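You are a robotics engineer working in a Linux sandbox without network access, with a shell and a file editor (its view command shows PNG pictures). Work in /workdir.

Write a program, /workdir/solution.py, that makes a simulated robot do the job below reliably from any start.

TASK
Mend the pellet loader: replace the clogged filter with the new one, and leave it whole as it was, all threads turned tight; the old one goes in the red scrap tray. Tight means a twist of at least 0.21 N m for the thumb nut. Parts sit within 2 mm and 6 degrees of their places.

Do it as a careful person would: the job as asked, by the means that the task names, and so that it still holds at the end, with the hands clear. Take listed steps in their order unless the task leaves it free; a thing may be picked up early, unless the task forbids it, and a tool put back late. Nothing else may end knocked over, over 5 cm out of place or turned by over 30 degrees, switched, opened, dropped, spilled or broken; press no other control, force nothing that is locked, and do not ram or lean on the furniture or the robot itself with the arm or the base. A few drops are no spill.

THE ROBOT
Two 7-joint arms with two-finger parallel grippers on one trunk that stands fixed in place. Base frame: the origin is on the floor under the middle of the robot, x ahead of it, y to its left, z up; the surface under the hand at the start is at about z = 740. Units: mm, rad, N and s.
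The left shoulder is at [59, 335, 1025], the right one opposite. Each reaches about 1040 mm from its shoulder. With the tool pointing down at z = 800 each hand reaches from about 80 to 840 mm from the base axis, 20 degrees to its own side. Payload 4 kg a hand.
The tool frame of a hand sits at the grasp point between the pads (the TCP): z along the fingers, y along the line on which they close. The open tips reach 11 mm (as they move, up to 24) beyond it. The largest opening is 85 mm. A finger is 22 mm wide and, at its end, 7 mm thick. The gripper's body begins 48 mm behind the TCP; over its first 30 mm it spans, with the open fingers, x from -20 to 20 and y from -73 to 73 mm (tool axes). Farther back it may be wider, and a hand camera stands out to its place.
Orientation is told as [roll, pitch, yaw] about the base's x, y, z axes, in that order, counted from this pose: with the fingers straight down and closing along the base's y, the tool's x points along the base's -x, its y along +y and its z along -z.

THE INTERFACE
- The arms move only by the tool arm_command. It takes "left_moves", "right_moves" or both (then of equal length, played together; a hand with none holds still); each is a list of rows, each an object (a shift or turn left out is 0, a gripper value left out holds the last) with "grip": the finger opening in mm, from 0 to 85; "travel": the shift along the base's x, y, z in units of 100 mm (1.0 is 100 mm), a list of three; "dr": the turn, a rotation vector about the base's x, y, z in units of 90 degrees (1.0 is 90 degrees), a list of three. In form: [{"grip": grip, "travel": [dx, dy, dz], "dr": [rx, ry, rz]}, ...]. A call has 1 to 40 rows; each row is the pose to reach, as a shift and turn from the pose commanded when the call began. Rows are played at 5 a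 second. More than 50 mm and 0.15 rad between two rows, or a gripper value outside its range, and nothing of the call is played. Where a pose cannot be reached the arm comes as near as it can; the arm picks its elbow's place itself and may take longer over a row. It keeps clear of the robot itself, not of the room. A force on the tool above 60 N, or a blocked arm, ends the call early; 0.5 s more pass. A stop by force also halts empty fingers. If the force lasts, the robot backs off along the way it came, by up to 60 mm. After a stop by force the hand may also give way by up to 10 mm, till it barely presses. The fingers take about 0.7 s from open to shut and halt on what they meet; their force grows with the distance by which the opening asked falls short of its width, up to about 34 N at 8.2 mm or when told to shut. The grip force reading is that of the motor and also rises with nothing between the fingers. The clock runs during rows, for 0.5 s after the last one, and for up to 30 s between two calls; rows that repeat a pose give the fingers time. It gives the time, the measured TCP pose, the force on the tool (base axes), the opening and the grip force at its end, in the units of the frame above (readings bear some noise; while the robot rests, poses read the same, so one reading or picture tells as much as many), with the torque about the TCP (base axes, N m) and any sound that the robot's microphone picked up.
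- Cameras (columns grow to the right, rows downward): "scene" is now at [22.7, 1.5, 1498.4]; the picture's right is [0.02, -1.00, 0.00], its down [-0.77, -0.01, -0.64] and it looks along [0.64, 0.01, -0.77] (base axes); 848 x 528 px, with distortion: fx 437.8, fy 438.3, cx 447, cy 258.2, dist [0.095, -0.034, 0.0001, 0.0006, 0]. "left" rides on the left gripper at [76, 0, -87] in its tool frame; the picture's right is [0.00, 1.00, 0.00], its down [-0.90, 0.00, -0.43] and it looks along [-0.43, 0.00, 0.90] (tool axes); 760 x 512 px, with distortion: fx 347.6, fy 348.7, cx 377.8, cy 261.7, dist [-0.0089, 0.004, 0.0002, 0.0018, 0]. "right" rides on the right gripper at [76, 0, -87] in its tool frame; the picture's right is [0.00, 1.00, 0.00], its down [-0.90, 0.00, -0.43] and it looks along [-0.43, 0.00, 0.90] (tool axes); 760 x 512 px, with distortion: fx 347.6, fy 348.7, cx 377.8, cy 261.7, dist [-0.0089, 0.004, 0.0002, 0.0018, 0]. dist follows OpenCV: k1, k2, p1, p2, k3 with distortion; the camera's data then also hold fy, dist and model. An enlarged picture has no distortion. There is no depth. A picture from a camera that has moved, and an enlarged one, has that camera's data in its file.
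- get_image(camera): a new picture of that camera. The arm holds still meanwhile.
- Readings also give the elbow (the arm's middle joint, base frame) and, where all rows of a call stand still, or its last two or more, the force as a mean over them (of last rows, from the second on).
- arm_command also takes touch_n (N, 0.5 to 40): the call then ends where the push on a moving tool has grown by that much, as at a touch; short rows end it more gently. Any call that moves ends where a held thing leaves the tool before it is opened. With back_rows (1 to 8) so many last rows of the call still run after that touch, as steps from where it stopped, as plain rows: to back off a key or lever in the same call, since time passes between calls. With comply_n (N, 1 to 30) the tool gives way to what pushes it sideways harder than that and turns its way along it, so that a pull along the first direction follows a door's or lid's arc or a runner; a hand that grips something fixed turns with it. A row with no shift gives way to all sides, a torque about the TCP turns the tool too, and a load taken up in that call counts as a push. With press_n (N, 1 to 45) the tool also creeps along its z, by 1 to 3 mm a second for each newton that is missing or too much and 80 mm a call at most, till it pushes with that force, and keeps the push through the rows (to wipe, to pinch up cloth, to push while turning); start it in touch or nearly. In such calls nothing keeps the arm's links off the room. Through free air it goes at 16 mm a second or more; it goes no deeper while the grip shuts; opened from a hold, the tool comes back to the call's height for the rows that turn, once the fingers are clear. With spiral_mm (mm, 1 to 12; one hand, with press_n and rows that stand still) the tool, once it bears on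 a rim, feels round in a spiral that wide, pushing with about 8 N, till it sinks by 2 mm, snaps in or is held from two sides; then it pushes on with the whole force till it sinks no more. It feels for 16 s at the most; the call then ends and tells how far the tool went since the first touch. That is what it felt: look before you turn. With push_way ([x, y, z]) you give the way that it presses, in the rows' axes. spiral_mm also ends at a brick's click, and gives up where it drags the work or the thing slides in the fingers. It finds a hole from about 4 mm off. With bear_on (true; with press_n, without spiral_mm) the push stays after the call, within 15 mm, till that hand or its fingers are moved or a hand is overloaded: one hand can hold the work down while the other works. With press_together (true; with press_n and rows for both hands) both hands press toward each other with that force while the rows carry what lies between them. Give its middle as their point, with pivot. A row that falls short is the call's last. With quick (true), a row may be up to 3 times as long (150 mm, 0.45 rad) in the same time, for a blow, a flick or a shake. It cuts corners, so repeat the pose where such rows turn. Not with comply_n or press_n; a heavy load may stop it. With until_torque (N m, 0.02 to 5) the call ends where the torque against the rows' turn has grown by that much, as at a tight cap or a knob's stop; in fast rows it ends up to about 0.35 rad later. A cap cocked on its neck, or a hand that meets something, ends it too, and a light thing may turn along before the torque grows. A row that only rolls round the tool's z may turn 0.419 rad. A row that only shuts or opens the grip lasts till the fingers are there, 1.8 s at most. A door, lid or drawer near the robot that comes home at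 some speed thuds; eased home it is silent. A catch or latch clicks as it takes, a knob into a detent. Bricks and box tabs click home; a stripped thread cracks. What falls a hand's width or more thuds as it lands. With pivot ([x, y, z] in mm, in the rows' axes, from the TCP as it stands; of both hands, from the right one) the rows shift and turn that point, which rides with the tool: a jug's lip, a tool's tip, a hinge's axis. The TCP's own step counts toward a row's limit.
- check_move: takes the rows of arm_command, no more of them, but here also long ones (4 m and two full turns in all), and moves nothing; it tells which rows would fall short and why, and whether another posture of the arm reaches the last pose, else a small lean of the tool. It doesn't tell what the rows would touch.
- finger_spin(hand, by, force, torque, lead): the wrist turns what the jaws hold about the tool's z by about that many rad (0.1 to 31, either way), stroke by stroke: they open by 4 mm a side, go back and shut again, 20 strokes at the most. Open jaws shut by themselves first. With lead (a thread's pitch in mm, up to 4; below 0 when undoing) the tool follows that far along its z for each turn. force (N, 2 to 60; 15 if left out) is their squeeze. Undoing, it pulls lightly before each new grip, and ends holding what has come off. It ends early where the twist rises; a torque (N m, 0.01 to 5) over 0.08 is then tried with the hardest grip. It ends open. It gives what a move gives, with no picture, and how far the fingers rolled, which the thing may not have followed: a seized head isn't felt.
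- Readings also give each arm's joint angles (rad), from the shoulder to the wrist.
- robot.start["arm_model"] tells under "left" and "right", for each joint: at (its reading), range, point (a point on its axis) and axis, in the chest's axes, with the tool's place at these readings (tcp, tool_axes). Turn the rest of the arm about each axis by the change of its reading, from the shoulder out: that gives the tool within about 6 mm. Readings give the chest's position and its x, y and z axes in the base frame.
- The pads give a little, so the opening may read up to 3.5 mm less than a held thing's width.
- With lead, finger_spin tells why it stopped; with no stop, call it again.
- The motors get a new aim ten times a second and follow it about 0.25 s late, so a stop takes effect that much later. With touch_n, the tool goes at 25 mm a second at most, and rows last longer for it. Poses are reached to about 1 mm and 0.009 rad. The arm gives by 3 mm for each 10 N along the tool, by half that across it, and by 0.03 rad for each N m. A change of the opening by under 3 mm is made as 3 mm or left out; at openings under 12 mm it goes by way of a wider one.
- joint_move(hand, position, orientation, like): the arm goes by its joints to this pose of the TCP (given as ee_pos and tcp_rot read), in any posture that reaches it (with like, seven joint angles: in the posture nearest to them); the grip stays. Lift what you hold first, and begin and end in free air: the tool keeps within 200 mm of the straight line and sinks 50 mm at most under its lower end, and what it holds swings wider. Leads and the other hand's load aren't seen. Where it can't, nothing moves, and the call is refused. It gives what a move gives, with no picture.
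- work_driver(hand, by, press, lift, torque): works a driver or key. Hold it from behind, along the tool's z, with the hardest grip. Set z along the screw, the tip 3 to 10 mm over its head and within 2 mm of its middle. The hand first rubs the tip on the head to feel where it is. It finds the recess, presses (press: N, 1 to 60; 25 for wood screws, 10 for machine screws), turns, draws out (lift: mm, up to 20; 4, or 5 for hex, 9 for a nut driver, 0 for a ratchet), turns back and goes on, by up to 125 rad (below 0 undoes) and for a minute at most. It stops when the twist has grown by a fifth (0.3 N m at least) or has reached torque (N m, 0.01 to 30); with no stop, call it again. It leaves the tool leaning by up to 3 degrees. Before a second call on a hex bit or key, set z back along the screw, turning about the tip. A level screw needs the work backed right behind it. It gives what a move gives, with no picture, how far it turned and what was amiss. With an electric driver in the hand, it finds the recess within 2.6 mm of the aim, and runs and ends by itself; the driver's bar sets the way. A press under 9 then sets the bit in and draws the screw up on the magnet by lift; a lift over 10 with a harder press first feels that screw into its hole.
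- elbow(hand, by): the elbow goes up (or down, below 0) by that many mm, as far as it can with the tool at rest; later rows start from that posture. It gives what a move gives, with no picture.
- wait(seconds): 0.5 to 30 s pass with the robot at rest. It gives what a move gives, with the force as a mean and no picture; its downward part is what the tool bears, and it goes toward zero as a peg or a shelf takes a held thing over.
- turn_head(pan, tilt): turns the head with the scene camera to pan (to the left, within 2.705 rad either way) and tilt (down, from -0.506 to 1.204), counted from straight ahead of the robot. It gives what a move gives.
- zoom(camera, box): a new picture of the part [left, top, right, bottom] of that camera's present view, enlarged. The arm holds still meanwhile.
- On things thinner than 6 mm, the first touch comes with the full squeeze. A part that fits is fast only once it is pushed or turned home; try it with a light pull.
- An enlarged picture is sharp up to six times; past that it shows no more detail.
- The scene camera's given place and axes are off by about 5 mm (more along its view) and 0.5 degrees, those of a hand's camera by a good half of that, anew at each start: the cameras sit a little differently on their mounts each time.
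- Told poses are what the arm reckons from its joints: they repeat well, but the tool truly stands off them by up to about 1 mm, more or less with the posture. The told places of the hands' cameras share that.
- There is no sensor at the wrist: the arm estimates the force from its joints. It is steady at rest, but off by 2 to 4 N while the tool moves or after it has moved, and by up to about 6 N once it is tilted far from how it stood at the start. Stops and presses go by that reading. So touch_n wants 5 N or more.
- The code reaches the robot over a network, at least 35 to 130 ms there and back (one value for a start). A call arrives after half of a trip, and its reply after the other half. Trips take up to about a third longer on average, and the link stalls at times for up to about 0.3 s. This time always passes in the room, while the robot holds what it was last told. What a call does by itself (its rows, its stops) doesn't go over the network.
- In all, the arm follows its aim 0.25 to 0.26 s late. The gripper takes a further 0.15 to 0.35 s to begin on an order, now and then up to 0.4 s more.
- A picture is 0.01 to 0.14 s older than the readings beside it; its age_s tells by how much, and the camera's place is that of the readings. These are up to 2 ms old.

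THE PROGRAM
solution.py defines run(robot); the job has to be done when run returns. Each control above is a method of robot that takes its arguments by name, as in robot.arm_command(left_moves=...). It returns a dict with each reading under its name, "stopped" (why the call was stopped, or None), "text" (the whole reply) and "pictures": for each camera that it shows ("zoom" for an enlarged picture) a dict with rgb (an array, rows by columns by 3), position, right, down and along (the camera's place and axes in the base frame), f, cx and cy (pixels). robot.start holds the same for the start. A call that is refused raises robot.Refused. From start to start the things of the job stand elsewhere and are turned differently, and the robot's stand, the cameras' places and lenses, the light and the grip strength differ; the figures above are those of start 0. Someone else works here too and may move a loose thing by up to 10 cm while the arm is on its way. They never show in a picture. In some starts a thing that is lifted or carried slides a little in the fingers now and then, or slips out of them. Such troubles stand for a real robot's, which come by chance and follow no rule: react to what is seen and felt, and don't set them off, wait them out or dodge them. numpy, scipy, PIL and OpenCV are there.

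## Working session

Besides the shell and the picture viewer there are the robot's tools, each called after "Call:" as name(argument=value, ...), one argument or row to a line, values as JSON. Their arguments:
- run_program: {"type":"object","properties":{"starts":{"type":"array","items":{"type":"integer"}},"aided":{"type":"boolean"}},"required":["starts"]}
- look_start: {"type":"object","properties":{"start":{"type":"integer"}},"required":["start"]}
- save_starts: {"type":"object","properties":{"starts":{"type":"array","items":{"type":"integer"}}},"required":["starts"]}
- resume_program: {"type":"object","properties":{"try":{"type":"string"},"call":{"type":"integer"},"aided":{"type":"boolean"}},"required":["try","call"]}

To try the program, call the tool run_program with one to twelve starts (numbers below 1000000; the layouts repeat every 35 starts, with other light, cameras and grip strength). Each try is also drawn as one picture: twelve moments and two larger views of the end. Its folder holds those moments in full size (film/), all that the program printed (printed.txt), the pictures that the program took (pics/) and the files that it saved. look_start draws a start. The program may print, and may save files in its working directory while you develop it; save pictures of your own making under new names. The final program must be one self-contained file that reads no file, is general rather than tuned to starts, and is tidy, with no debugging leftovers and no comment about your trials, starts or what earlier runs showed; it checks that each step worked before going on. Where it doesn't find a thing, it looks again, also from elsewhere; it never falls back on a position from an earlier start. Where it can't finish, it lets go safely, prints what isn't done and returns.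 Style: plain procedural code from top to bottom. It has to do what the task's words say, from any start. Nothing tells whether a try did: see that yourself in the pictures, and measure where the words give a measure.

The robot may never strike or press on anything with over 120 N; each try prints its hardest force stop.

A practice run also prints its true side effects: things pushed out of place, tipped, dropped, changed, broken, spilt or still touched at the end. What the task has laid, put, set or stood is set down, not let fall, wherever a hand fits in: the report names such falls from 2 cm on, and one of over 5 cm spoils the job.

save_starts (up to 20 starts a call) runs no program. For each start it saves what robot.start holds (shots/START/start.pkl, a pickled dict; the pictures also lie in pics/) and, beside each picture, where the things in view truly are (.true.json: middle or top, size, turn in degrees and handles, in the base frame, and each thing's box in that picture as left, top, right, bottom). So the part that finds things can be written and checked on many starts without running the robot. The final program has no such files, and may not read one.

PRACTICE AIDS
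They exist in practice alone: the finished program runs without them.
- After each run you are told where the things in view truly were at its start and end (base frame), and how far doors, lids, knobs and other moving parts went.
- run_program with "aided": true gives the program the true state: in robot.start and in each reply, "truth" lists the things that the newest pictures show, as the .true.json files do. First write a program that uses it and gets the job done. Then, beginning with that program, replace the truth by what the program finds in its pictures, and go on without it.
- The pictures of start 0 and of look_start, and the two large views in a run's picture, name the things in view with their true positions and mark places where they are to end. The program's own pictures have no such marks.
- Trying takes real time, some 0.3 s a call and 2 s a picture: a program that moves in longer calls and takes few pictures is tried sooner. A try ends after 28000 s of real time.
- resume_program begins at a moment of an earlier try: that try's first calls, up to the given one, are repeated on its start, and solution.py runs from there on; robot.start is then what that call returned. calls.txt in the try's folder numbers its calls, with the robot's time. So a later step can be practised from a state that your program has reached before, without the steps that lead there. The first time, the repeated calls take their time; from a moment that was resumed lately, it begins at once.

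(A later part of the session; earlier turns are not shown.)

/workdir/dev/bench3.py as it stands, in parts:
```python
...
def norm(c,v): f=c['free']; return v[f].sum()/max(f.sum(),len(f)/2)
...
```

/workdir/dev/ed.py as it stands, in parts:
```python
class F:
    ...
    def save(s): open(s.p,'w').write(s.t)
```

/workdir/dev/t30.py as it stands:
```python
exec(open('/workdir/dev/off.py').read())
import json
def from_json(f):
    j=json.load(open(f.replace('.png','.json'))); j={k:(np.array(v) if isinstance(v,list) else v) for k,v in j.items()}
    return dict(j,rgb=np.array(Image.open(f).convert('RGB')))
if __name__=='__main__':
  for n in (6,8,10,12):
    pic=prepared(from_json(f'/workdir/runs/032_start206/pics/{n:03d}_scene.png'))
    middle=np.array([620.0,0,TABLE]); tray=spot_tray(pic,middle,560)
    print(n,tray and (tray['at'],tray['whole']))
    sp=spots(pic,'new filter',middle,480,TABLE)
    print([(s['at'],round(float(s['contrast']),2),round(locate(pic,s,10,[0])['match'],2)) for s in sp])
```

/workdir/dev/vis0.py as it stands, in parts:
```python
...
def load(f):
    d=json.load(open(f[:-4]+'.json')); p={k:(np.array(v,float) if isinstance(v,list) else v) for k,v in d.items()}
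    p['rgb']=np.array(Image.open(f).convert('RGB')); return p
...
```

Call:
run_program(
  starts=[500,501,502,503,504,505,506,507,508,509,510,511],
)

```text
start 500: the program ran to its end; ended at 627 s after 407 calls; force stops 0; side effects: none; picture: runs/045_start500/film.png
truly, at the start (base frame, mm): new filter middle [566.0, 119.0, 776.0], turned -61.0 degrees; housing lid middle [723.0, 150.0, 851.0], turned -90.0 degrees; thumb nut middle [790.0, 150.0, 834.0], turned -90.0 degrees; thumb nut middle [670.0, 219.0, 834.0], turned -90.0 degrees; thumb nut middle [670.0, 81.0, 834.0], turned -90.0 degrees; red scrap tray top [750.0, -180.0, 744.0], turned -90.0 degrees
truly, at the end (base frame, mm): housing lid middle [724.0, 150.0, 851.0], turned -90.0 degrees; thumb nut middle [790.0, 150.0, 834.0], turned -93.0 degrees; thumb nut middle [670.0, 219.0, 834.0], turned 164.0 degrees; thumb nut middle [670.0, 81.0, 834.0], turned -56.0 degrees; clogged filter middle [750.0, -180.0, 780.0], turned -115.0 degrees; red scrap tray top [750.0, -180.0, 744.0], turned -90.0 degrees
nut 1: turned with 0.59 N m
nut 2: turned with 0.51 N m
nut 3: turned with 0.59 N m
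The new filter is in, the loader is closed and tight, and the clogged filter is in the tray.

start 501: the program ran to its end; ended at 716 s after 452 calls; force stops 0; side effects: none; picture: runs/045_start501/film.png
truly, at the start (base frame, mm): new filter middle [747.0, -46.0, 776.0], turned 175.0 degrees; housing lid middle [673.0, 100.0, 851.0], turned -90.0 degrees; thumb nut middle [740.0, 100.0, 834.0], turned -90.0 degrees; thumb nut middle [620.0, 170.0, 834.0], turned -90.0 degrees; thumb nut middle [620.0, 31.0, 834.0], turned -90.0 degrees; red scrap tray top [618.0, -165.0, 744.0], turned 100.0 degrees; scrap tray middle [618.0, -165.0, 757.0], turned 100.0 degrees
truly, at the end (base frame, mm): housing lid middle [673.0, 100.0, 851.0], turned -90.0 degrees; thumb nut middle [740.0, 100.0, 834.0], turned -95.0 degrees; thumb nut middle [620.0, 170.0, 834.0], turned 106.0 degrees; thumb nut middle [620.0, 31.0, 834.0], turned 131.0 degrees; clogged filter middle [625.0, -165.0, 780.0], turned -110.0 degrees; red scrap tray top [618.0, -165.0, 744.0], turned 100.0 degrees; scrap tray middle [618.0, -165.0, 757.0], turned 100.0 degrees
remove nut 3: the nut 3 slipped out of the fingers
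nut 1: turned with 0.45 N m
nut 2: turned with 0.58 N m
nut 3: turned with 0.56 N m
The new filter is in, the loader is closed and tight, and the clogged filter is in the tray.

start 502: the program ran to its end; ended at 698 s after 465 calls; force stops 0; side effects: none; picture: runs/045_start502/film.png
truly, at the start (base frame, mm): new filter middle [582.0, 196.0, 776.0], turned 74.0 degrees; housing lid middle [723.0, 150.0, 851.0], turned -90.0 degrees; thumb nut middle [790.0, 150.0, 834.0], turned -90.0 degrees; thumb nut middle [670.0, 219.0, 834.0], turned -90.0 degrees; thumb nut middle [670.0, 81.0, 834.0], turned -90.0 degrees; red scrap tray top [750.0, -180.0, 744.0], turned -90.0 degrees
truly, at the end (base frame, mm): housing lid middle [724.0, 150.0, 851.0], turned -90.0 degrees; thumb nut middle [790.0, 150.0, 834.0], turned -141.0 degrees; thumb nut middle [670.0, 219.0, 834.0], turned -111.0 degrees; thumb nut middle [670.0, 81.0, 834.0], turned 11.0 degrees; clogged filter middle [751.0, -179.0, 780.0], turned -114.0 degrees; red scrap tray top [750.0, -180.0, 744.0], turned -90.0 degrees
nut 1: turned with 0.06 N m
nut 1: turned with 0.67 N m
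nut 2: turned with 0.12 N m
nut 2: turned with 0.54 N m
nut 3: turned with 0.58 N m
The new filter is in, the loader is closed and tight, and the clogged filter is in the tray.

start 503: the program ran to its end; ended at 658 s after 418 calls; force stops 0; side effects: none; picture: runs/045_start503/film.png
truly, at the start (base frame, mm): new filter middle [696.0, -62.0, 776.0], turned -112.0 degrees; housing lid middle [673.0, 100.0, 851.0], turned -90.0 degrees; thumb nut middle [740.0, 100.0, 834.0], turned -90.0 degrees; thumb nut middle [620.0, 169.0, 834.0], turned -90.0 degrees; thumb nut middle [620.0, 31.0, 834.0], turned -90.0 degrees; red scrap tray top [700.0, -230.0, 744.0], turned -90.0 degrees
truly, at the end (base frame, mm): housing lid middle [673.0, 100.0, 851.0], turned -90.0 degrees; thumb nut middle [740.0, 100.0, 834.0], turned -112.0 degrees; thumb nut middle [620.0, 169.0, 834.0], turned 72.0 degrees; thumb nut middle [620.0, 31.0, 834.0], turned -112.0 degrees; clogged filter middle [700.0, -230.0, 780.0], turned -117.0 degrees; red scrap tray top [700.0, -230.0, 744.0], turned -90.0 degrees
nut 1: turned with 0.42 N m
nut 2: turned with 0.55 N m
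nut 3: turned with 0.52 N m
The new filter is in, the loader is closed and tight, and the clogged filter is in the tray.

start 504: the program ran to its end; ended at 647 s after 414 calls; force stops 0; side effects: none; picture: runs/045_start504/film.png
truly, at the start (base frame, mm): new filter middle [714.0, -60.0, 776.0], turned 164.0 degrees; housing lid middle [673.0, 100.0, 851.0], turned -90.0 degrees; thumb nut middle [740.0, 100.0, 834.0], turned -90.0 degrees; thumb nut middle [620.0, 170.0, 834.0], turned -90.0 degrees; thumb nut middle [620.0, 31.0, 834.0], turned -90.0 degrees; red scrap tray top [700.0, -230.0, 744.0], turned -90.0 degrees; scrap tray middle [700.0, -230.0, 757.0], turned -90.0 degrees
truly, at the end (base frame, mm): housing lid middle [673.0, 100.0, 851.0], turned -90.0 degrees; thumb nut middle [740.0, 100.0, 834.0], turned -77.0 degrees; thumb nut middle [620.0, 170.0, 834.0], turned 161.0 degrees; thumb nut middle [620.0, 31.0, 834.0], turned -76.0 degrees; clogged filter middle [699.0, -229.0, 780.0], turned -121.0 degrees; red scrap tray top [700.0, -230.0, 744.0], turned -90.0 degrees
nut 1: turned with 0.65 N m
nut 2: turned with 0.62 N m
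nut 3: turned with 0.58 N m
The new filter is in, the loader is closed and tight, and the clogged filter is in the tray.

start 505: the program ran to its end; ended at 651 s after 413 calls; force stops 0; side effects: none; picture: runs/045_start505/film.png
truly, at the start (base frame, mm): new filter middle [607.0, -86.0, 776.0], turned 168.0 degrees; housing lid middle [673.0, 100.0, 851.0], turned -90.0 degrees; thumb nut middle [740.0, 100.0, 834.0], turned -90.0 degrees; thumb nut middle [620.0, 170.0, 834.0], turned -90.0 degrees; thumb nut middle [620.0, 31.0, 834.0], turned -90.0 degrees; red scrap tray top [700.0, -230.0, 744.0], turned -90.0 degrees
truly, at the end (base frame, mm): housing lid middle [674.0, 100.0, 851.0], turned -90.0 degrees; thumb nut middle [740.0, 100.0, 834.0], turned -107.0 degrees; thumb nut middle [620.0, 170.0, 834.0], turned 102.0 degrees; thumb nut middle [620.0, 31.0, 834.0], turned -111.0 degrees; clogged filter middle [701.0, -230.0, 780.0], turned -118.0 degrees; red scrap tray top [700.0, -230.0, 744.0], turned -90.0 degrees
nut 1: turned with 0.61 N m
nut 2: turned with 0.51 N m
nut 3: turned with 0.59 N m
The new filter is in, the loader is closed and tight, and the clogged filter is in the tray.

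start 506: the program ran to its end; ended at 669 s after 412 calls; force stops 0; side effects: none; picture: runs/045_start506/film.png
truly, at the start (base frame, mm): new filter middle [514.0, 40.0, 776.0], turned 3.0 degrees; housing lid middle [673.0, 0.0, 851.0], turned -90.0 degrees; thumb nut middle [740.0, 0.0, 834.0], turned -90.0 degrees; thumb nut middle [620.0, 70.0, 834.0], turned -90.0 degrees; thumb nut middle [620.0, -69.0, 834.0], turned -90.0 degrees; red scrap tray top [559.0, -279.0, 744.0], turned 24.0 degrees; scrap tray middle [559.0, -279.0, 757.0], turned 24.0 degrees
truly, at the end (base frame, mm): housing lid middle [673.0, 0.0, 851.0], turned -90.0 degrees; thumb nut middle [740.0, 0.0, 834.0], turned -62.0 degrees; thumb nut middle [620.0, 70.0, 834.0], turned -169.0 degrees; thumb nut middle [620.0, -69.0, 834.0], turned 143.0 degrees; clogged filter middle [560.0, -279.0, 780.0], turned -113.0 degrees; red scrap tray top [559.0, -279.0, 744.0], turned 24.0 degrees; scrap tray middle [559.0, -279.0, 757.0], turned 24.0 degrees
nut 1: turned with 0.53 N m
nut 2: turned with 0.56 N m
nut 3: turned with 0.50 N m
The new filter is in, the loader is closed and tight, and the clogged filter is in the tray.

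start 507: the program ran to its end; ended at 703 s after 457 calls; force stops 0; side effects: none; picture: runs/045_start507/film.png
truly, at the start (base frame, mm): new filter middle [576.0, -106.0, 776.0], turned 154.0 degrees; housing lid middle [673.0, 100.0, 851.0], turned -90.0 degrees; thumb nut middle [740.0, 100.0, 834.0], turned -90.0 degrees; thumb nut middle [620.0, 170.0, 834.0], turned -90.0 degrees; thumb nut middle [620.0, 31.0, 834.0], turned -90.0 degrees; red scrap tray top [729.0, -81.0, 744.0], turned 34.0 degrees; scrap tray middle [729.0, -81.0, 757.0], turned 34.0 degrees
truly, at the end (base frame, mm): housing lid middle [673.0, 100.0, 851.0], turned -90.0 degrees; thumb nut middle [740.0, 100.0, 834.0], turned -121.0 degrees; thumb nut middle [620.0, 170.0, 834.0], turned 135.0 degrees; thumb nut middle [620.0, 31.0, 834.0], turned 69.0 degrees; clogged filter middle [730.0, -79.0, 780.0], turned -106.0 degrees; red scrap tray top [729.0, -81.0, 744.0], turned 34.0 degrees
nut 1: turned with 0.13 N m
nut 1: turned with 0.59 N m
nut 2: turned with 0.53 N m
nut 3: turned with 0.59 N m
The new filter is in, the loader is closed and tight, and the clogged filter is in the tray.

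start 508: the program ran to its end; ended at 649 s after 412 calls; force stops 0; side effects: none; picture: runs/045_start508/film.png
truly, at the start (base frame, mm): new filter middle [529.0, 30.0, 776.0], turned -172.0 degrees; housing lid middle [673.0, 150.0, 851.0], turned -90.0 degrees; thumb nut middle [740.0, 150.0, 834.0], turned -90.0 degrees; thumb nut middle [620.0, 219.0, 834.0], turned -90.0 degrees; thumb nut middle [620.0, 81.0, 834.0], turned -90.0 degrees; red scrap tray top [700.0, -180.0, 744.0], turned -90.0 degrees; scrap tray middle [700.0, -180.0, 757.0], turned -90.0 degrees
truly, at the end (base frame, mm): housing lid middle [673.0, 150.0, 851.0], turned -90.0 degrees; thumb nut middle [740.0, 150.0, 834.0], turned -137.0 degrees; thumb nut middle [620.0, 219.0, 834.0], turned 143.0 degrees; thumb nut middle [620.0, 81.0, 834.0], turned 60.0 degrees; clogged filter middle [701.0, -179.0, 780.0], turned -115.0 degrees; red scrap tray top [700.0, -180.0, 744.0], turned -90.0 degrees
nut 1: turned with 0.50 N m
nut 2: turned with 0.53 N m
nut 3: turned with 0.50 N m
The new filter is in, the loader is closed and tight, and the clogged filter is in the tray.

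start 509: the program ran to its end; ended at 632 s after 399 calls; force stops 0; side effects: none; picture: runs/045_start509/film.png
truly, at the start (base frame, mm): new filter middle [541.0, -29.0, 776.0], turned 180.0 degrees; housing lid middle [673.0, 0.0, 851.0], turned -90.0 degrees; thumb nut middle [740.0, 0.0, 834.0], turned -90.0 degrees; thumb nut middle [620.0, 69.0, 834.0], turned -90.0 degrees; thumb nut middle [620.0, -69.0, 834.0], turned -90.0 degrees; red scrap tray top [638.0, -268.0, 744.0], turned -106.0 degrees; scrap tray middle [638.0, -268.0, 757.0], turned -106.0 degrees
truly, at the end (base frame, mm): housing lid middle [672.0, 0.0, 851.0], turned -90.0 degrees; thumb nut middle [740.0, 0.0, 834.0], turned -113.0 degrees; thumb nut middle [620.0, 69.0, 834.0], turned 110.0 degrees; thumb nut middle [620.0, -69.0, 834.0], turned -165.0 degrees; clogged filter middle [647.0, -266.0, 780.0], turned -113.0 degrees; red scrap tray top [638.0, -268.0, 744.0], turned -106.0 degrees; scrap tray middle [638.0, -268.0, 757.0], turned -106.0 degrees
nut 1: turned with 0.59 N m
nut 2: turned with 0.43 N m
nut 3: turned with 0.44 N m
The new filter is in, the loader is closed and tight, and the clogged filter is in the tray.

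start 510: the program ran to its end; ended at 679 s after 446 calls; force stops 0; side effects: none; picture: runs/045_start510/film.png
truly, at the start (base frame, mm): new filter middle [700.0, -65.0, 776.0], turned 18.0 degrees; housing lid middle [673.0, 100.0, 851.0], turned -90.0 degrees; thumb nut middle [740.0, 100.0, 834.0], turned -90.0 degrees; thumb nut middle [620.0, 170.0, 834.0], turned -90.0 degrees; thumb nut middle [620.0, 31.0, 834.0], turned -90.0 degrees; red scrap tray top [700.0, -230.0, 744.0], turned -90.0 degrees; scrap tray middle [700.0, -230.0, 757.0], turned -90.0 degrees
truly, at the end (base frame, mm): housing lid middle [673.0, 100.0, 851.0], turned -90.0 degrees; thumb nut middle [740.0, 100.0, 834.0], turned -86.0 degrees; thumb nut middle [620.0, 170.0, 834.0], turned -54.0 degrees; thumb nut middle [620.0, 31.0, 834.0], turned -56.0 degrees; clogged filter middle [701.0, -231.0, 780.0], turned -117.0 degrees; red scrap tray top [700.0, -230.0, 744.0], turned -90.0 degrees
nut 1: turned with 0.24 N m
nut 1: turned with 0.50 N m
nut 2: turned with 0.72 N m
nut 3: turned with 0.55 N m
The new filter is in, the loader is closed and tight, and the clogged filter is in the tray.

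start 511: the program ran to its end; ended at 617 s after 398 calls; force stops 0; side effects: none; picture: runs/045_start511/film.png
truly, at the start (base frame, mm): new filter middle [479.0, 11.0, 776.0], turned -70.0 degrees; housing lid middle [673.0, 200.0, 851.0], turned -90.0 degrees; thumb nut middle [740.0, 200.0, 834.0], turned -90.0 degrees; thumb nut middle [620.0, 270.0, 834.0], turned -90.0 degrees; thumb nut middle [620.0, 131.0, 834.0], turned -90.0 degrees; red scrap tray top [700.0, -130.0, 744.0], turned -90.0 degrees
truly, at the end (base frame, mm): housing lid middle [672.0, 200.0, 851.0], turned -90.0 degrees; thumb nut middle [740.0, 200.0, 834.0], turned -78.0 degrees; thumb nut middle [620.0, 270.0, 834.0], turned 71.0 degrees; thumb nut middle [620.0, 131.0, 834.0], turned -141.0 degrees; clogged filter middle [701.0, -129.0, 780.0], turned -115.0 degrees; red scrap tray top [700.0, -130.0, 744.0], turned -90.0 degrees
nut 1: turned with 0.53 N m
nut 2: turned with 0.50 N m
nut 3: turned with 0.51 N m
The new filter is in, the loader is closed and tight, and the clogged filter is in the tray.
```

```bash
cd /workdir; ls runs/045_start500/pics | tail -3; cat runs/045_start500/pics/$(ls runs/045_start500/pics | grep left.json | tail -1) | head -c 600; echo; cat > dev/seated.py <<'E'
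import glob,json,sys,numpy as np,cv2
from PIL import Image
ims=[]
for d in sorted(glob.glob(f'/workdir/runs/{sys.argv[1]}_start*')):
    R=[]
    for f in sorted(glob.glob(d+'/pics/*left.json'),key=lambda f:int(f.split('/')[-1].split('_')[0])):
        j=json.load(open(f)); j=j.get('camera_data',j)
        r,dn,al,p=(np.array(j[k],float) for k in ('right','down','along','position'))
        x=-.9*dn-.43*al; z=-.43*dn+.9*al; x/=np.linalg.norm(x); z/=np.linalg.norm(z)
        R.append((f[:-5]+'.png',p-76*x+(87+16.7)*z))
    lid=[r for r in R if abs(r[1][2]-917)<4 and r[1][0]>640]; c=lid[-1][1]
    row=[]
    for h in (856,887):
        F=[r for r in R if abs(r[1][2]-h)<4.5 and np.hypot(*(r[1]-c)[:2])<22]
        im=np.array(Image.open(F[-1][0]).convert('RGB'))[70:430,200:560]; im=(255*(im/255.)**.75).astype('u1')
        row.append(cv2.resize(im,(270,270),interpolation=cv2.INTER_AREA))
    im=np.ascontiguousarray(np.hstack(row)); cv2.putText(im,d.split('start')[-1],(5,22),0,.7,(255,0,255),2); ims.append(im)
while len(ims)%3: ims.append(0*ims[0])
Image.fromarray(np.vstack([np.hstack(ims[k:k+3]) for k in range(0,len(ims),3)])).save('/workdir/pics/m.png')
E
python3 dev/seated.py 045
```

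```text
419_left.png
450_right.json
450_right.png
{"position": [707.8, 144.5, 942.4], "right": [0.863, -0.5051, 0.0037], "down": [-0.4572, -0.778, 0.4308], "along": [-0.2147, -0.3735, -0.9024], "f": 347.6, "cx": 377.8, "cy": 261.7, "fy": 348.7, "dist": [-0.0089, 0.004, 0.0002, 0.0018, 0], "model": "radial", "age_s": 0.049}
```

View /workdir/pics/m.png

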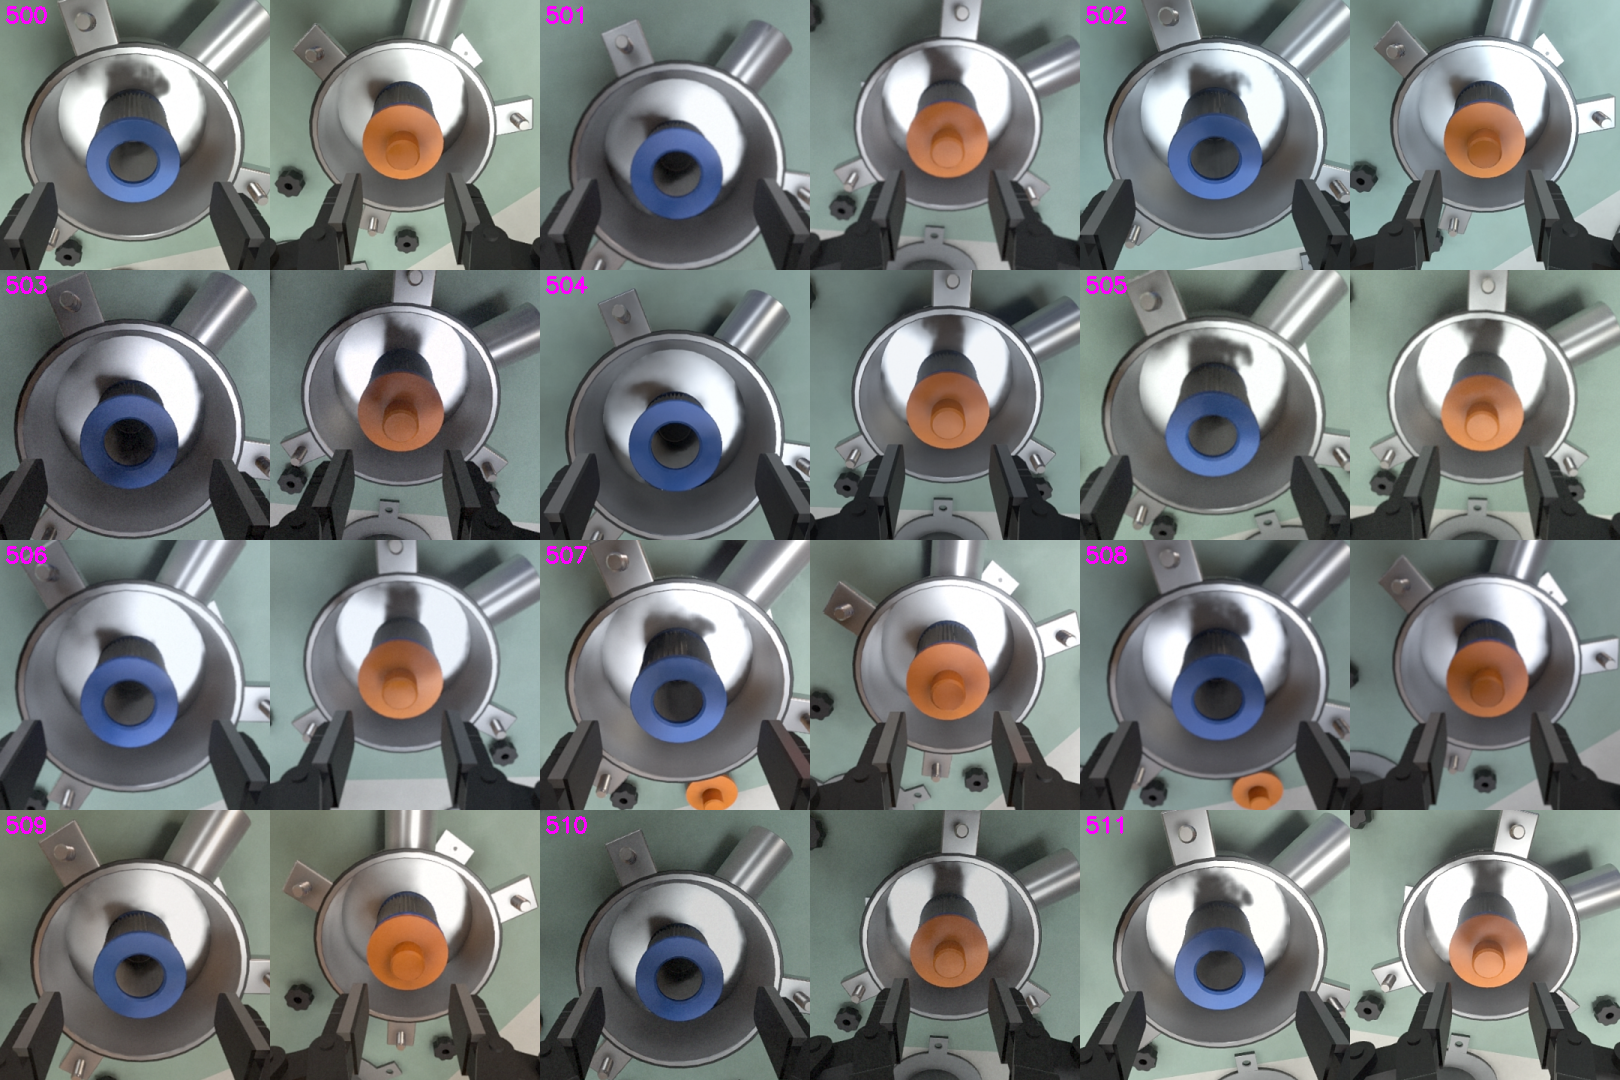

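View /workdir/runs/045_start501/film.png

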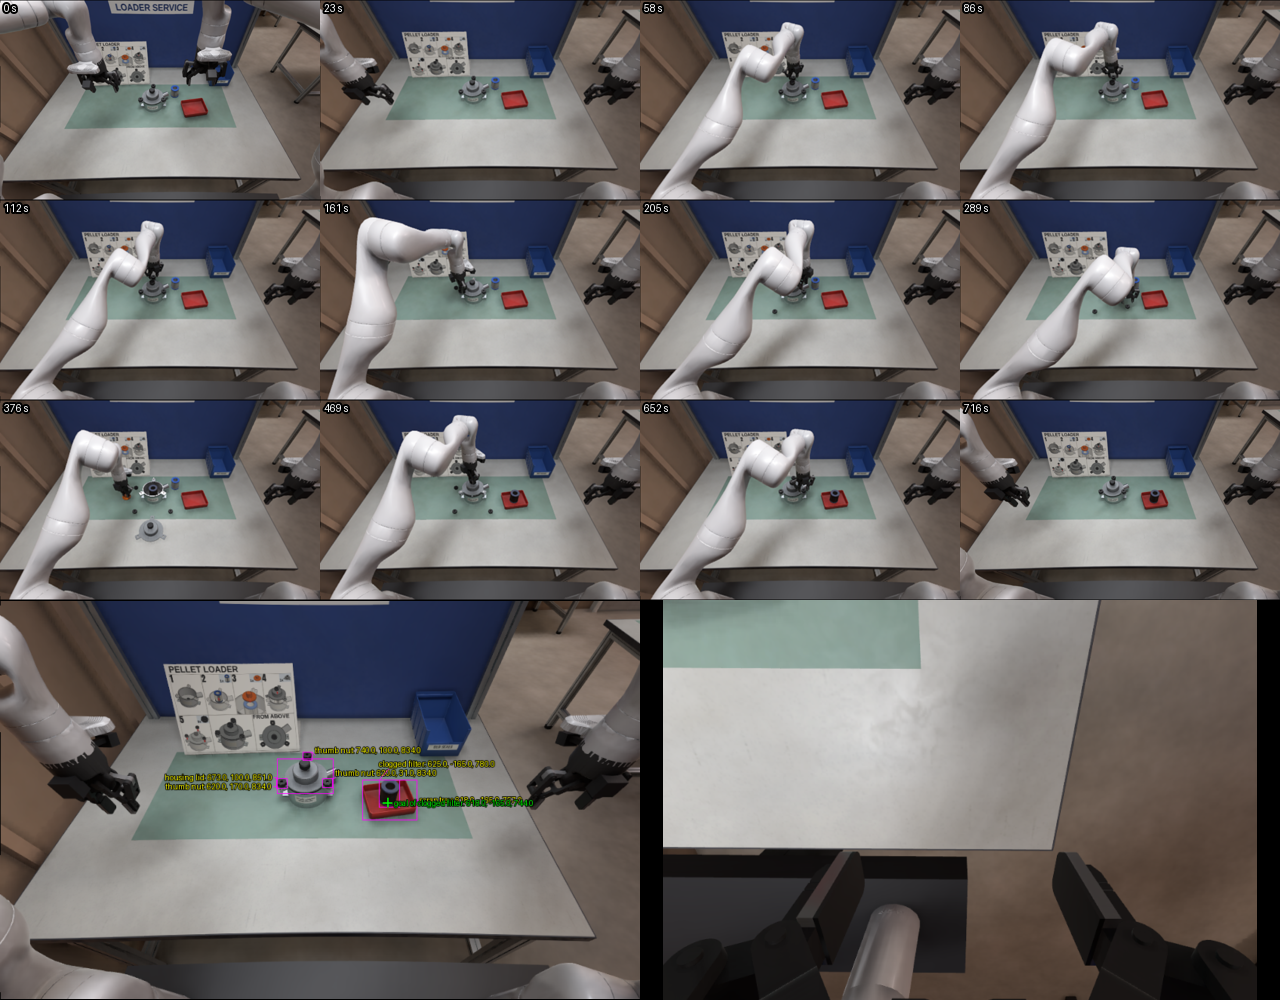

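Call:
run_program(
  starts=[512,513,514,515,516,517,518,519,520,521,522,523],
)

```text
start 512: the program ran to its end; ended at 641 s after 405 calls; force stops 0; side effects: none; picture: runs/046_start512/film.png
truly, at the start (base frame, mm): new filter middle [817.0, 80.0, 776.0], turned -29.0 degrees; housing lid middle [673.0, 150.0, 851.0], turned -90.0 degrees; thumb nut middle [740.0, 150.0, 834.0], turned -90.0 degrees; thumb nut middle [620.0, 219.0, 834.0], turned -90.0 degrees; thumb nut middle [620.0, 81.0, 834.0], turned -90.0 degrees; red scrap tray top [552.0, -113.0, 744.0], turned -20.0 degrees; loader leaflet middle [875.0, 440.0, 873.0], turned -93.0 degrees
truly, at the end (base frame, mm): housing lid middle [673.0, 150.0, 851.0], turned -90.0 degrees; thumb nut middle [740.0, 150.0, 834.0], turned -108.0 degrees; thumb nut middle [620.0, 219.0, 834.0], turned 150.0 degrees; thumb nut middle [620.0, 81.0, 834.0], turned 1.0 degrees; clogged filter middle [554.0, -117.0, 780.0], turned -105.0 degrees; red scrap tray top [552.0, -113.0, 744.0], turned -20.0 degrees
nut 1: turned with 0.55 N m
nut 2: turned with 0.54 N m
nut 3: turned with 0.51 N m
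The new filter is in, the loader is closed and tight, and the clogged filter is in the tray.

start 513: the program ran to its end; ended at 670 s after 415 calls; force stops 0; side effects: none; picture: runs/046_start513/film.png
truly, at the start (base frame, mm): new filter middle [608.0, 221.0, 776.0], turned -174.0 degrees; housing lid middle [723.0, 150.0, 851.0], turned -90.0 degrees; thumb nut middle [790.0, 150.0, 834.0], turned -90.0 degrees; thumb nut middle [670.0, 220.0, 834.0], turned -90.0 degrees; thumb nut middle [670.0, 81.0, 834.0], turned -90.0 degrees; red scrap tray top [750.0, -180.0, 744.0], turned -90.0 degrees
truly, at the end (base frame, mm): housing lid middle [722.0, 151.0, 851.0], turned -90.0 degrees; thumb nut middle [790.0, 150.0, 834.0], turned -115.0 degrees; thumb nut middle [670.0, 220.0, 834.0], turned -168.0 degrees; thumb nut middle [670.0, 81.0, 834.0], turned -29.0 degrees; clogged filter middle [750.0, -179.0, 780.0], turned -114.0 degrees; red scrap tray top [750.0, -180.0, 744.0], turned -90.0 degrees
nut 1: turned with 0.50 N m
nut 2: turned with 0.53 N m
nut 3: turned with 0.45 N m
The new filter is in, the loader is closed and tight, and the clogged filter is in the tray.

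start 514: the program ran to its end; ended at 665 s after 400 calls; force stops 0; side effects: none; picture: runs/046_start514/film.png
truly, at the start (base frame, mm): new filter middle [490.0, -61.0, 776.0], turned 42.0 degrees; housing lid middle [673.0, 0.0, 851.0], turned -90.0 degrees; thumb nut middle [740.0, 0.0, 834.0], turned -90.0 degrees; thumb nut middle [620.0, 70.0, 834.0], turned -90.0 degrees; thumb nut middle [620.0, -69.0, 834.0], turned -90.0 degrees; red scrap tray top [631.0, -215.0, 744.0], turned -89.0 degrees; scrap tray middle [631.0, -215.0, 757.0], turned -89.0 degrees
truly, at the end (base frame, mm): housing lid middle [673.0, 0.0, 851.0], turned -90.0 degrees; thumb nut middle [740.0, 0.0, 834.0], turned -88.0 degrees; thumb nut middle [620.0, 70.0, 834.0], turned -168.0 degrees; thumb nut middle [620.0, -69.0, 834.0], turned -158.0 degrees; clogged filter middle [638.0, -216.0, 780.0], turned -108.0 degrees; red scrap tray top [631.0, -215.0, 744.0], turned -89.0 degrees; scrap tray middle [631.0, -215.0, 757.0], turned -89.0 degrees
nut 1: turned with 0.67 N m
nut 2: turned with 0.51 N m
nut 3: turned with 0.48 N m
The new filter is in, the loader is closed and tight, and the clogged filter is in the tray.

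start 515: the program ran to its end; ended at 788 s after 463 calls; force stops 0; side effects: none; picture: runs/046_start515/film.png
truly, at the start (base frame, mm): new filter middle [543.0, 203.0, 776.0], turned -73.0 degrees; housing lid middle [673.0, 200.0, 851.0], turned -90.0 degrees; thumb nut middle [740.0, 200.0, 834.0], turned -90.0 degrees; thumb nut middle [620.0, 269.0, 834.0], turned -90.0 degrees; thumb nut middle [620.0, 131.0, 834.0], turned -90.0 degrees; red scrap tray top [623.0, -48.0, 744.0], turned -20.0 degrees
truly, at the end (base frame, mm): housing lid middle [672.0, 200.0, 851.0], turned -90.0 degrees; thumb nut middle [740.0, 200.0, 834.0], turned -34.0 degrees; thumb nut middle [620.0, 269.0, 834.0], turned 104.0 degrees; thumb nut middle [620.0, 131.0, 834.0], turned -142.0 degrees; clogged filter middle [625.0, -48.0, 780.0], turned -106.0 degrees; red scrap tray top [623.0, -48.0, 744.0], turned -20.0 degrees
remove nut 3: the nut 3 slipped out of the fingers
nut 1: turned with 0.50 N m
nut 2: turned with 0.61 N m
nut 3: turned with 0.55 N m
The new filter is in, the loader is closed and tight, and the clogged filter is in the tray.

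start 516: the program ran to its end; ended at 671 s after 419 calls; force stops 0; side effects: none; picture: runs/046_start516/film.png
truly, at the start (base frame, mm): new filter middle [458.0, -93.0, 776.0], turned 57.0 degrees; housing lid middle [673.0, 100.0, 851.0], turned -90.0 degrees; thumb nut middle [740.0, 100.0, 834.0], turned -90.0 degrees; thumb nut middle [620.0, 170.0, 834.0], turned -90.0 degrees; thumb nut middle [620.0, 31.0, 834.0], turned -90.0 degrees; red scrap tray top [700.0, -230.0, 744.0], turned -90.0 degrees
truly, at the end (base frame, mm): housing lid middle [673.0, 100.0, 851.0], turned -90.0 degrees; thumb nut middle [740.0, 100.0, 834.0], turned -140.0 degrees; thumb nut middle [620.0, 170.0, 834.0], turned -104.0 degrees; thumb nut middle [620.0, 31.0, 834.0], turned -17.0 degrees; clogged filter middle [701.0, -229.0, 780.0], turned -116.0 degrees; red scrap tray top [700.0, -230.0, 744.0], turned -90.0 degrees
nut 1: turned with 0.60 N m
nut 2: turned with 0.51 N m
nut 3: turned with 0.47 N m
The new filter is in, the loader is closed and tight, and the clogged filter is in the tray.

start 517: the program ran to its end; ended at 1653 s after 680 calls; force stops 0; side effects: none; picture: runs/046_start517/film.png
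truly, at the start (base frame, mm): new filter middle [538.0, -168.0, 776.0], turned -172.0 degrees; housing lid middle [673.0, 100.0, 851.0], turned -90.0 degrees; thumb nut middle [740.0, 100.0, 834.0], turned -90.0 degrees; thumb nut middle [620.0, 169.0, 834.0], turned -90.0 degrees; thumb nut middle [620.0, 31.0, 834.0], turned -90.0 degrees; red scrap tray top [700.0, -230.0, 744.0], turned -90.0 degrees
truly, at the end (base frame, mm): housing lid middle [672.0, 100.0, 851.0], turned -90.0 degrees; thumb nut middle [740.0, 100.0, 834.0], turned -90.0 degrees; thumb nut middle [620.0, 169.0, 834.0], turned 101.0 degrees; thumb nut middle [620.0, 31.0, 834.0], turned -2.0 degrees; clogged filter middle [701.0, -230.0, 780.0], turned -117.0 degrees; red scrap tray top [700.0, -230.0, 744.0], turned -90.0 degrees
remove nut 3: the nut 3 slipped out of the fingers
remove nut 3: the nut 3 could not be gripped
nut 1: turned with 0.65 N m
nut 2: turned with 0.61 N m
nut 3: turned with 0.59 N m
The new filter is in, the loader is closed and tight, and the clogged filter is in the tray.

start 518: the program ran to its end; ended at 820 s after 482 calls; force stops 0; side effects: none; picture: runs/046_start518/film.png
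truly, at the start (base frame, mm): new filter middle [565.0, 51.0, 776.0], turned 130.0 degrees; housing lid middle [723.0, 100.0, 851.0], turned -90.0 degrees; thumb nut middle [790.0, 100.0, 834.0], turned -90.0 degrees; thumb nut middle [670.0, 169.0, 834.0], turned -90.0 degrees; thumb nut middle [670.0, 31.0, 834.0], turned -90.0 degrees; red scrap tray top [750.0, -230.0, 744.0], turned -90.0 degrees
truly, at the end (base frame, mm): housing lid middle [724.0, 100.0, 851.0], turned -90.0 degrees; thumb nut middle [790.0, 100.0, 834.0], turned -105.0 degrees; thumb nut middle [670.0, 169.0, 834.0], turned 134.0 degrees; thumb nut middle [670.0, 31.0, 834.0], turned 70.0 degrees; clogged filter middle [751.0, -230.0, 780.0], turned -116.0 degrees; red scrap tray top [750.0, -230.0, 744.0], turned -90.0 degrees
install new filter: the new filter slipped out of the fingers
nut 1: turned with 0.55 N m
nut 2: turned with 0.48 N m
nut 3: turned with 0.44 N m
The new filter is in, the loader is closed and tight, and the clogged filter is in the tray.

start 519: the program ran to its end; ended at 657 s after 412 calls; force stops 0; side effects: none; picture: runs/046_start519/film.png
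truly, at the start (base frame, mm): new filter middle [513.0, 27.0, 776.0], turned 106.0 degrees; housing lid middle [673.0, 0.0, 851.0], turned -90.0 degrees; thumb nut middle [740.0, 0.0, 834.0], turned -90.0 degrees; thumb nut middle [620.0, 70.0, 834.0], turned -90.0 degrees; thumb nut middle [620.0, -69.0, 834.0], turned -90.0 degrees; red scrap tray top [643.0, -193.0, 744.0], turned 140.0 degrees; scrap tray middle [643.0, -193.0, 757.0], turned 140.0 degrees
truly, at the end (base frame, mm): housing lid middle [673.0, 1.0, 851.0], turned -90.0 degrees; thumb nut middle [740.0, 0.0, 834.0], turned -80.0 degrees; thumb nut middle [620.0, 70.0, 834.0], turned 102.0 degrees; thumb nut middle [620.0, -69.0, 834.0], turned 79.0 degrees; clogged filter middle [643.0, -193.0, 780.0], turned -106.0 degrees; red scrap tray top [643.0, -193.0, 744.0], turned 140.0 degrees; scrap tray middle [643.0, -193.0, 757.0], turned 140.0 degrees
nut 1: turned with 0.56 N m
nut 2: turned with 0.53 N m
nut 3: turned with 0.56 N m
The new filter is in, the loader is closed and tight, and the clogged filter is in the tray.

start 520: the program ran to its end; ended at 659 s after 418 calls; force stops 0; side effects: none; picture: runs/046_start520/film.png
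truly, at the start (base frame, mm): new filter middle [822.0, 139.0, 776.0], turned 108.0 degrees; housing lid middle [673.0, 150.0, 851.0], turned -90.0 degrees; thumb nut middle [740.0, 150.0, 834.0], turned -90.0 degrees; thumb nut middle [620.0, 220.0, 834.0], turned -90.0 degrees; thumb nut middle [620.0, 81.0, 834.0], turned -90.0 degrees; red scrap tray top [700.0, -180.0, 744.0], turned -90.0 degrees
truly, at the end (base frame, mm): housing lid middle [673.0, 150.0, 851.0], turned -90.0 degrees; thumb nut middle [740.0, 150.0, 834.0], turned -67.0 degrees; thumb nut middle [620.0, 220.0, 834.0], turned 178.0 degrees; thumb nut middle [620.0, 81.0, 834.0], turned -32.0 degrees; clogged filter middle [701.0, -179.0, 780.0], turned -116.0 degrees; red scrap tray top [700.0, -180.0, 744.0], turned -90.0 degrees
nut 1: turned with 0.38 N m
nut 2: turned with 0.62 N m
nut 3: turned with 0.54 N m
The new filter is in, the loader is closed and tight, and the clogged filter is in the tray.

start 521: the program ran to its end; ended at 639 s after 407 calls; force stops 0; side effects: none; picture: runs/046_start521/film.png
truly, at the start (base frame, mm): new filter middle [556.0, -79.0, 776.0], turned 56.0 degrees; housing lid middle [723.0, 150.0, 851.0], turned -90.0 degrees; thumb nut middle [790.0, 150.0, 834.0], turned -90.0 degrees; thumb nut middle [670.0, 220.0, 834.0], turned -90.0 degrees; thumb nut middle [670.0, 81.0, 834.0], turned -90.0 degrees; red scrap tray top [750.0, -180.0, 744.0], turned -90.0 degrees
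truly, at the end (base frame, mm): housing lid middle [722.0, 150.0, 851.0], turned -90.0 degrees; thumb nut middle [790.0, 150.0, 834.0], turned -157.0 degrees; thumb nut middle [670.0, 220.0, 834.0], turned 158.0 degrees; thumb nut middle [670.0, 81.0, 834.0], turned -62.0 degrees; clogged filter middle [751.0, -181.0, 780.0], turned -115.0 degrees; red scrap tray top [750.0, -180.0, 744.0], turned -90.0 degrees
nut 1: turned with 0.73 N m
nut 2: turned with 0.55 N m
nut 3: turned with 0.62 N m
The new filter is in, the loader is closed and tight, and the clogged filter is in the tray.

start 522: the program ran to its end; ended at 677 s after 411 calls; force stops 0; side effects: none; picture: runs/046_start522/film.png
truly, at the start (base frame, mm): new filter middle [732.0, 97.0, 776.0], turned -85.0 degrees; housing lid middle [673.0, 0.0, 851.0], turned -90.0 degrees; thumb nut middle [740.0, 0.0, 834.0], turned -90.0 degrees; thumb nut middle [620.0, 70.0, 834.0], turned -90.0 degrees; thumb nut middle [620.0, -69.0, 834.0], turned -90.0 degrees; red scrap tray top [531.0, -134.0, 744.0], turned -174.0 degrees; scrap tray middle [531.0, -134.0, 757.0], turned -174.0 degrees
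truly, at the end (base frame, mm): housing lid middle [673.0, 1.0, 851.0], turned -90.0 degrees; thumb nut middle [740.0, 0.0, 834.0], turned -127.0 degrees; thumb nut middle [620.0, 70.0, 834.0], turned -134.0 degrees; thumb nut middle [620.0, -69.0, 834.0], turned -163.0 degrees; clogged filter middle [535.0, -134.0, 780.0], turned -97.0 degrees; red scrap tray top [531.0, -134.0, 744.0], turned -174.0 degrees; scrap tray middle [531.0, -134.0, 757.0], turned -174.0 degrees
nut 1: turned with 0.60 N m
nut 2: turned with 0.55 N m
nut 3: turned with 0.59 N m
The new filter is in, the loader is closed and tight, and the clogged filter is in the tray.

start 523: the program ran to its end; ended at 669 s after 410 calls; force stops 0; side effects: none; picture: runs/046_start523/film.png
truly, at the start (base frame, mm): new filter middle [549.0, 128.0, 776.0], turned -52.0 degrees; housing lid middle [673.0, 0.0, 851.0], turned -90.0 degrees; thumb nut middle [740.0, 0.0, 834.0], turned -90.0 degrees; thumb nut middle [620.0, 70.0, 834.0], turned -90.0 degrees; thumb nut middle [620.0, -69.0, 834.0], turned -90.0 degrees; red scrap tray top [700.0, -330.0, 744.0], turned -90.0 degrees
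truly, at the end (base frame, mm): housing lid middle [672.0, 0.0, 851.0], turned -90.0 degrees; thumb nut middle [740.0, 0.0, 834.0], turned -114.0 degrees; thumb nut middle [620.0, 70.0, 834.0], turned 139.0 degrees; thumb nut middle [620.0, -69.0, 834.0], turned 21.0 degrees; clogged filter middle [698.0, -330.0, 780.0], turned -119.0 degrees; red scrap tray top [700.0, -330.0, 744.0], turned -90.0 degrees; scrap tray middle [700.0, -330.0, 757.0], turned -90.0 degrees
nut 1: turned with 0.54 N m
nut 2: turned with 0.58 N m
nut 3: turned with 0.62 N m
The new filter is in, the loader is closed and tight, and the clogged filter is in the tray.
```

```bash
cd /workdir; cmp solution.py dev/final_045.py && echo same; python3 dev/seated.py 046 && cp pics/m.png pics/seated046.png; cat dev/t32.py | head -40; awk '{print $1,$2,$3,$4,$5}' runs/046_start517/calls.txt | sed -n '130,135p'
```

```text
same
__name__='x'
exec(open('/workdir/dev/t30.py').read())
VERB[0]=True
def hand_pic(f,fix,width):
    p=from_json(f); A=np.stack([p['right'],p['down'],p['along']],1)
    C=np.array([[0,1,0],[-0.9,0,-0.43],[-0.43,0,0.9]]).T; C/=np.linalg.norm(C,axis=0)
    axes=A@C.T; point=p['position']-axes@np.array([76,0,-87-PINCH])
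    return prepared(corrected(p,fix),point,axes,width),point,axes
def recal(run,ns,middle,yaw=0.0):
    place_loader(middle,yaw); guess=homes['lid']
    pics=[hand_pic(f'/workdir/runs/{run}/pics/{n:03d}_left.png',np.zeros(6),85)[0] for n in ns]
    lids = [locate(pic, guess, 14, (-8, -4, 0, 4, 8)) for pic in pics]
    log("  lids", [(t["at"], yaw_of(t["rot"]), t["match"]) for t in lids])
    rows = [np.column_stack([pic["right"], pic["down"], pic["along"], -np.eye(3)[:, :2]]) for pic in pics]
    rough = np.linalg.lstsq(np.vstack(rows), np.hstack([guess["at"] - t["at"] - t["off"] for t in lids]), rcond=None)[0]
    rough = np.r_[rough[:3], 0, 0, 0, guess["at"][:2] + rough[3:], np.median([yaw_of(lid["rot"]) for lid in lids])]
    def scene(change):
        x = rough + change
        return [(corrected(pic, x[:6]), thing_at("lid", [x[6], x[7], guess["at"][2]], x[8])) for pic in pics]
    change = fit_edges(scene, (2, 2, 2, 0.006, 0.006, 0.006, 2, 2, 0.02), (2, 1.5, 1, 1, 1))
    found=rough+change; log(rough,found,[match(*p) for p in scene(change)]); place_loader(found[6:8],found[8]); return found[:6]
130 229.9 s arm_command 
131 230.0 s get_image 
132 231.0 s arm_command 
133 232.3 s arm_command 
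134 236.4 s arm_command 
135 237.8 s arm_command 
```

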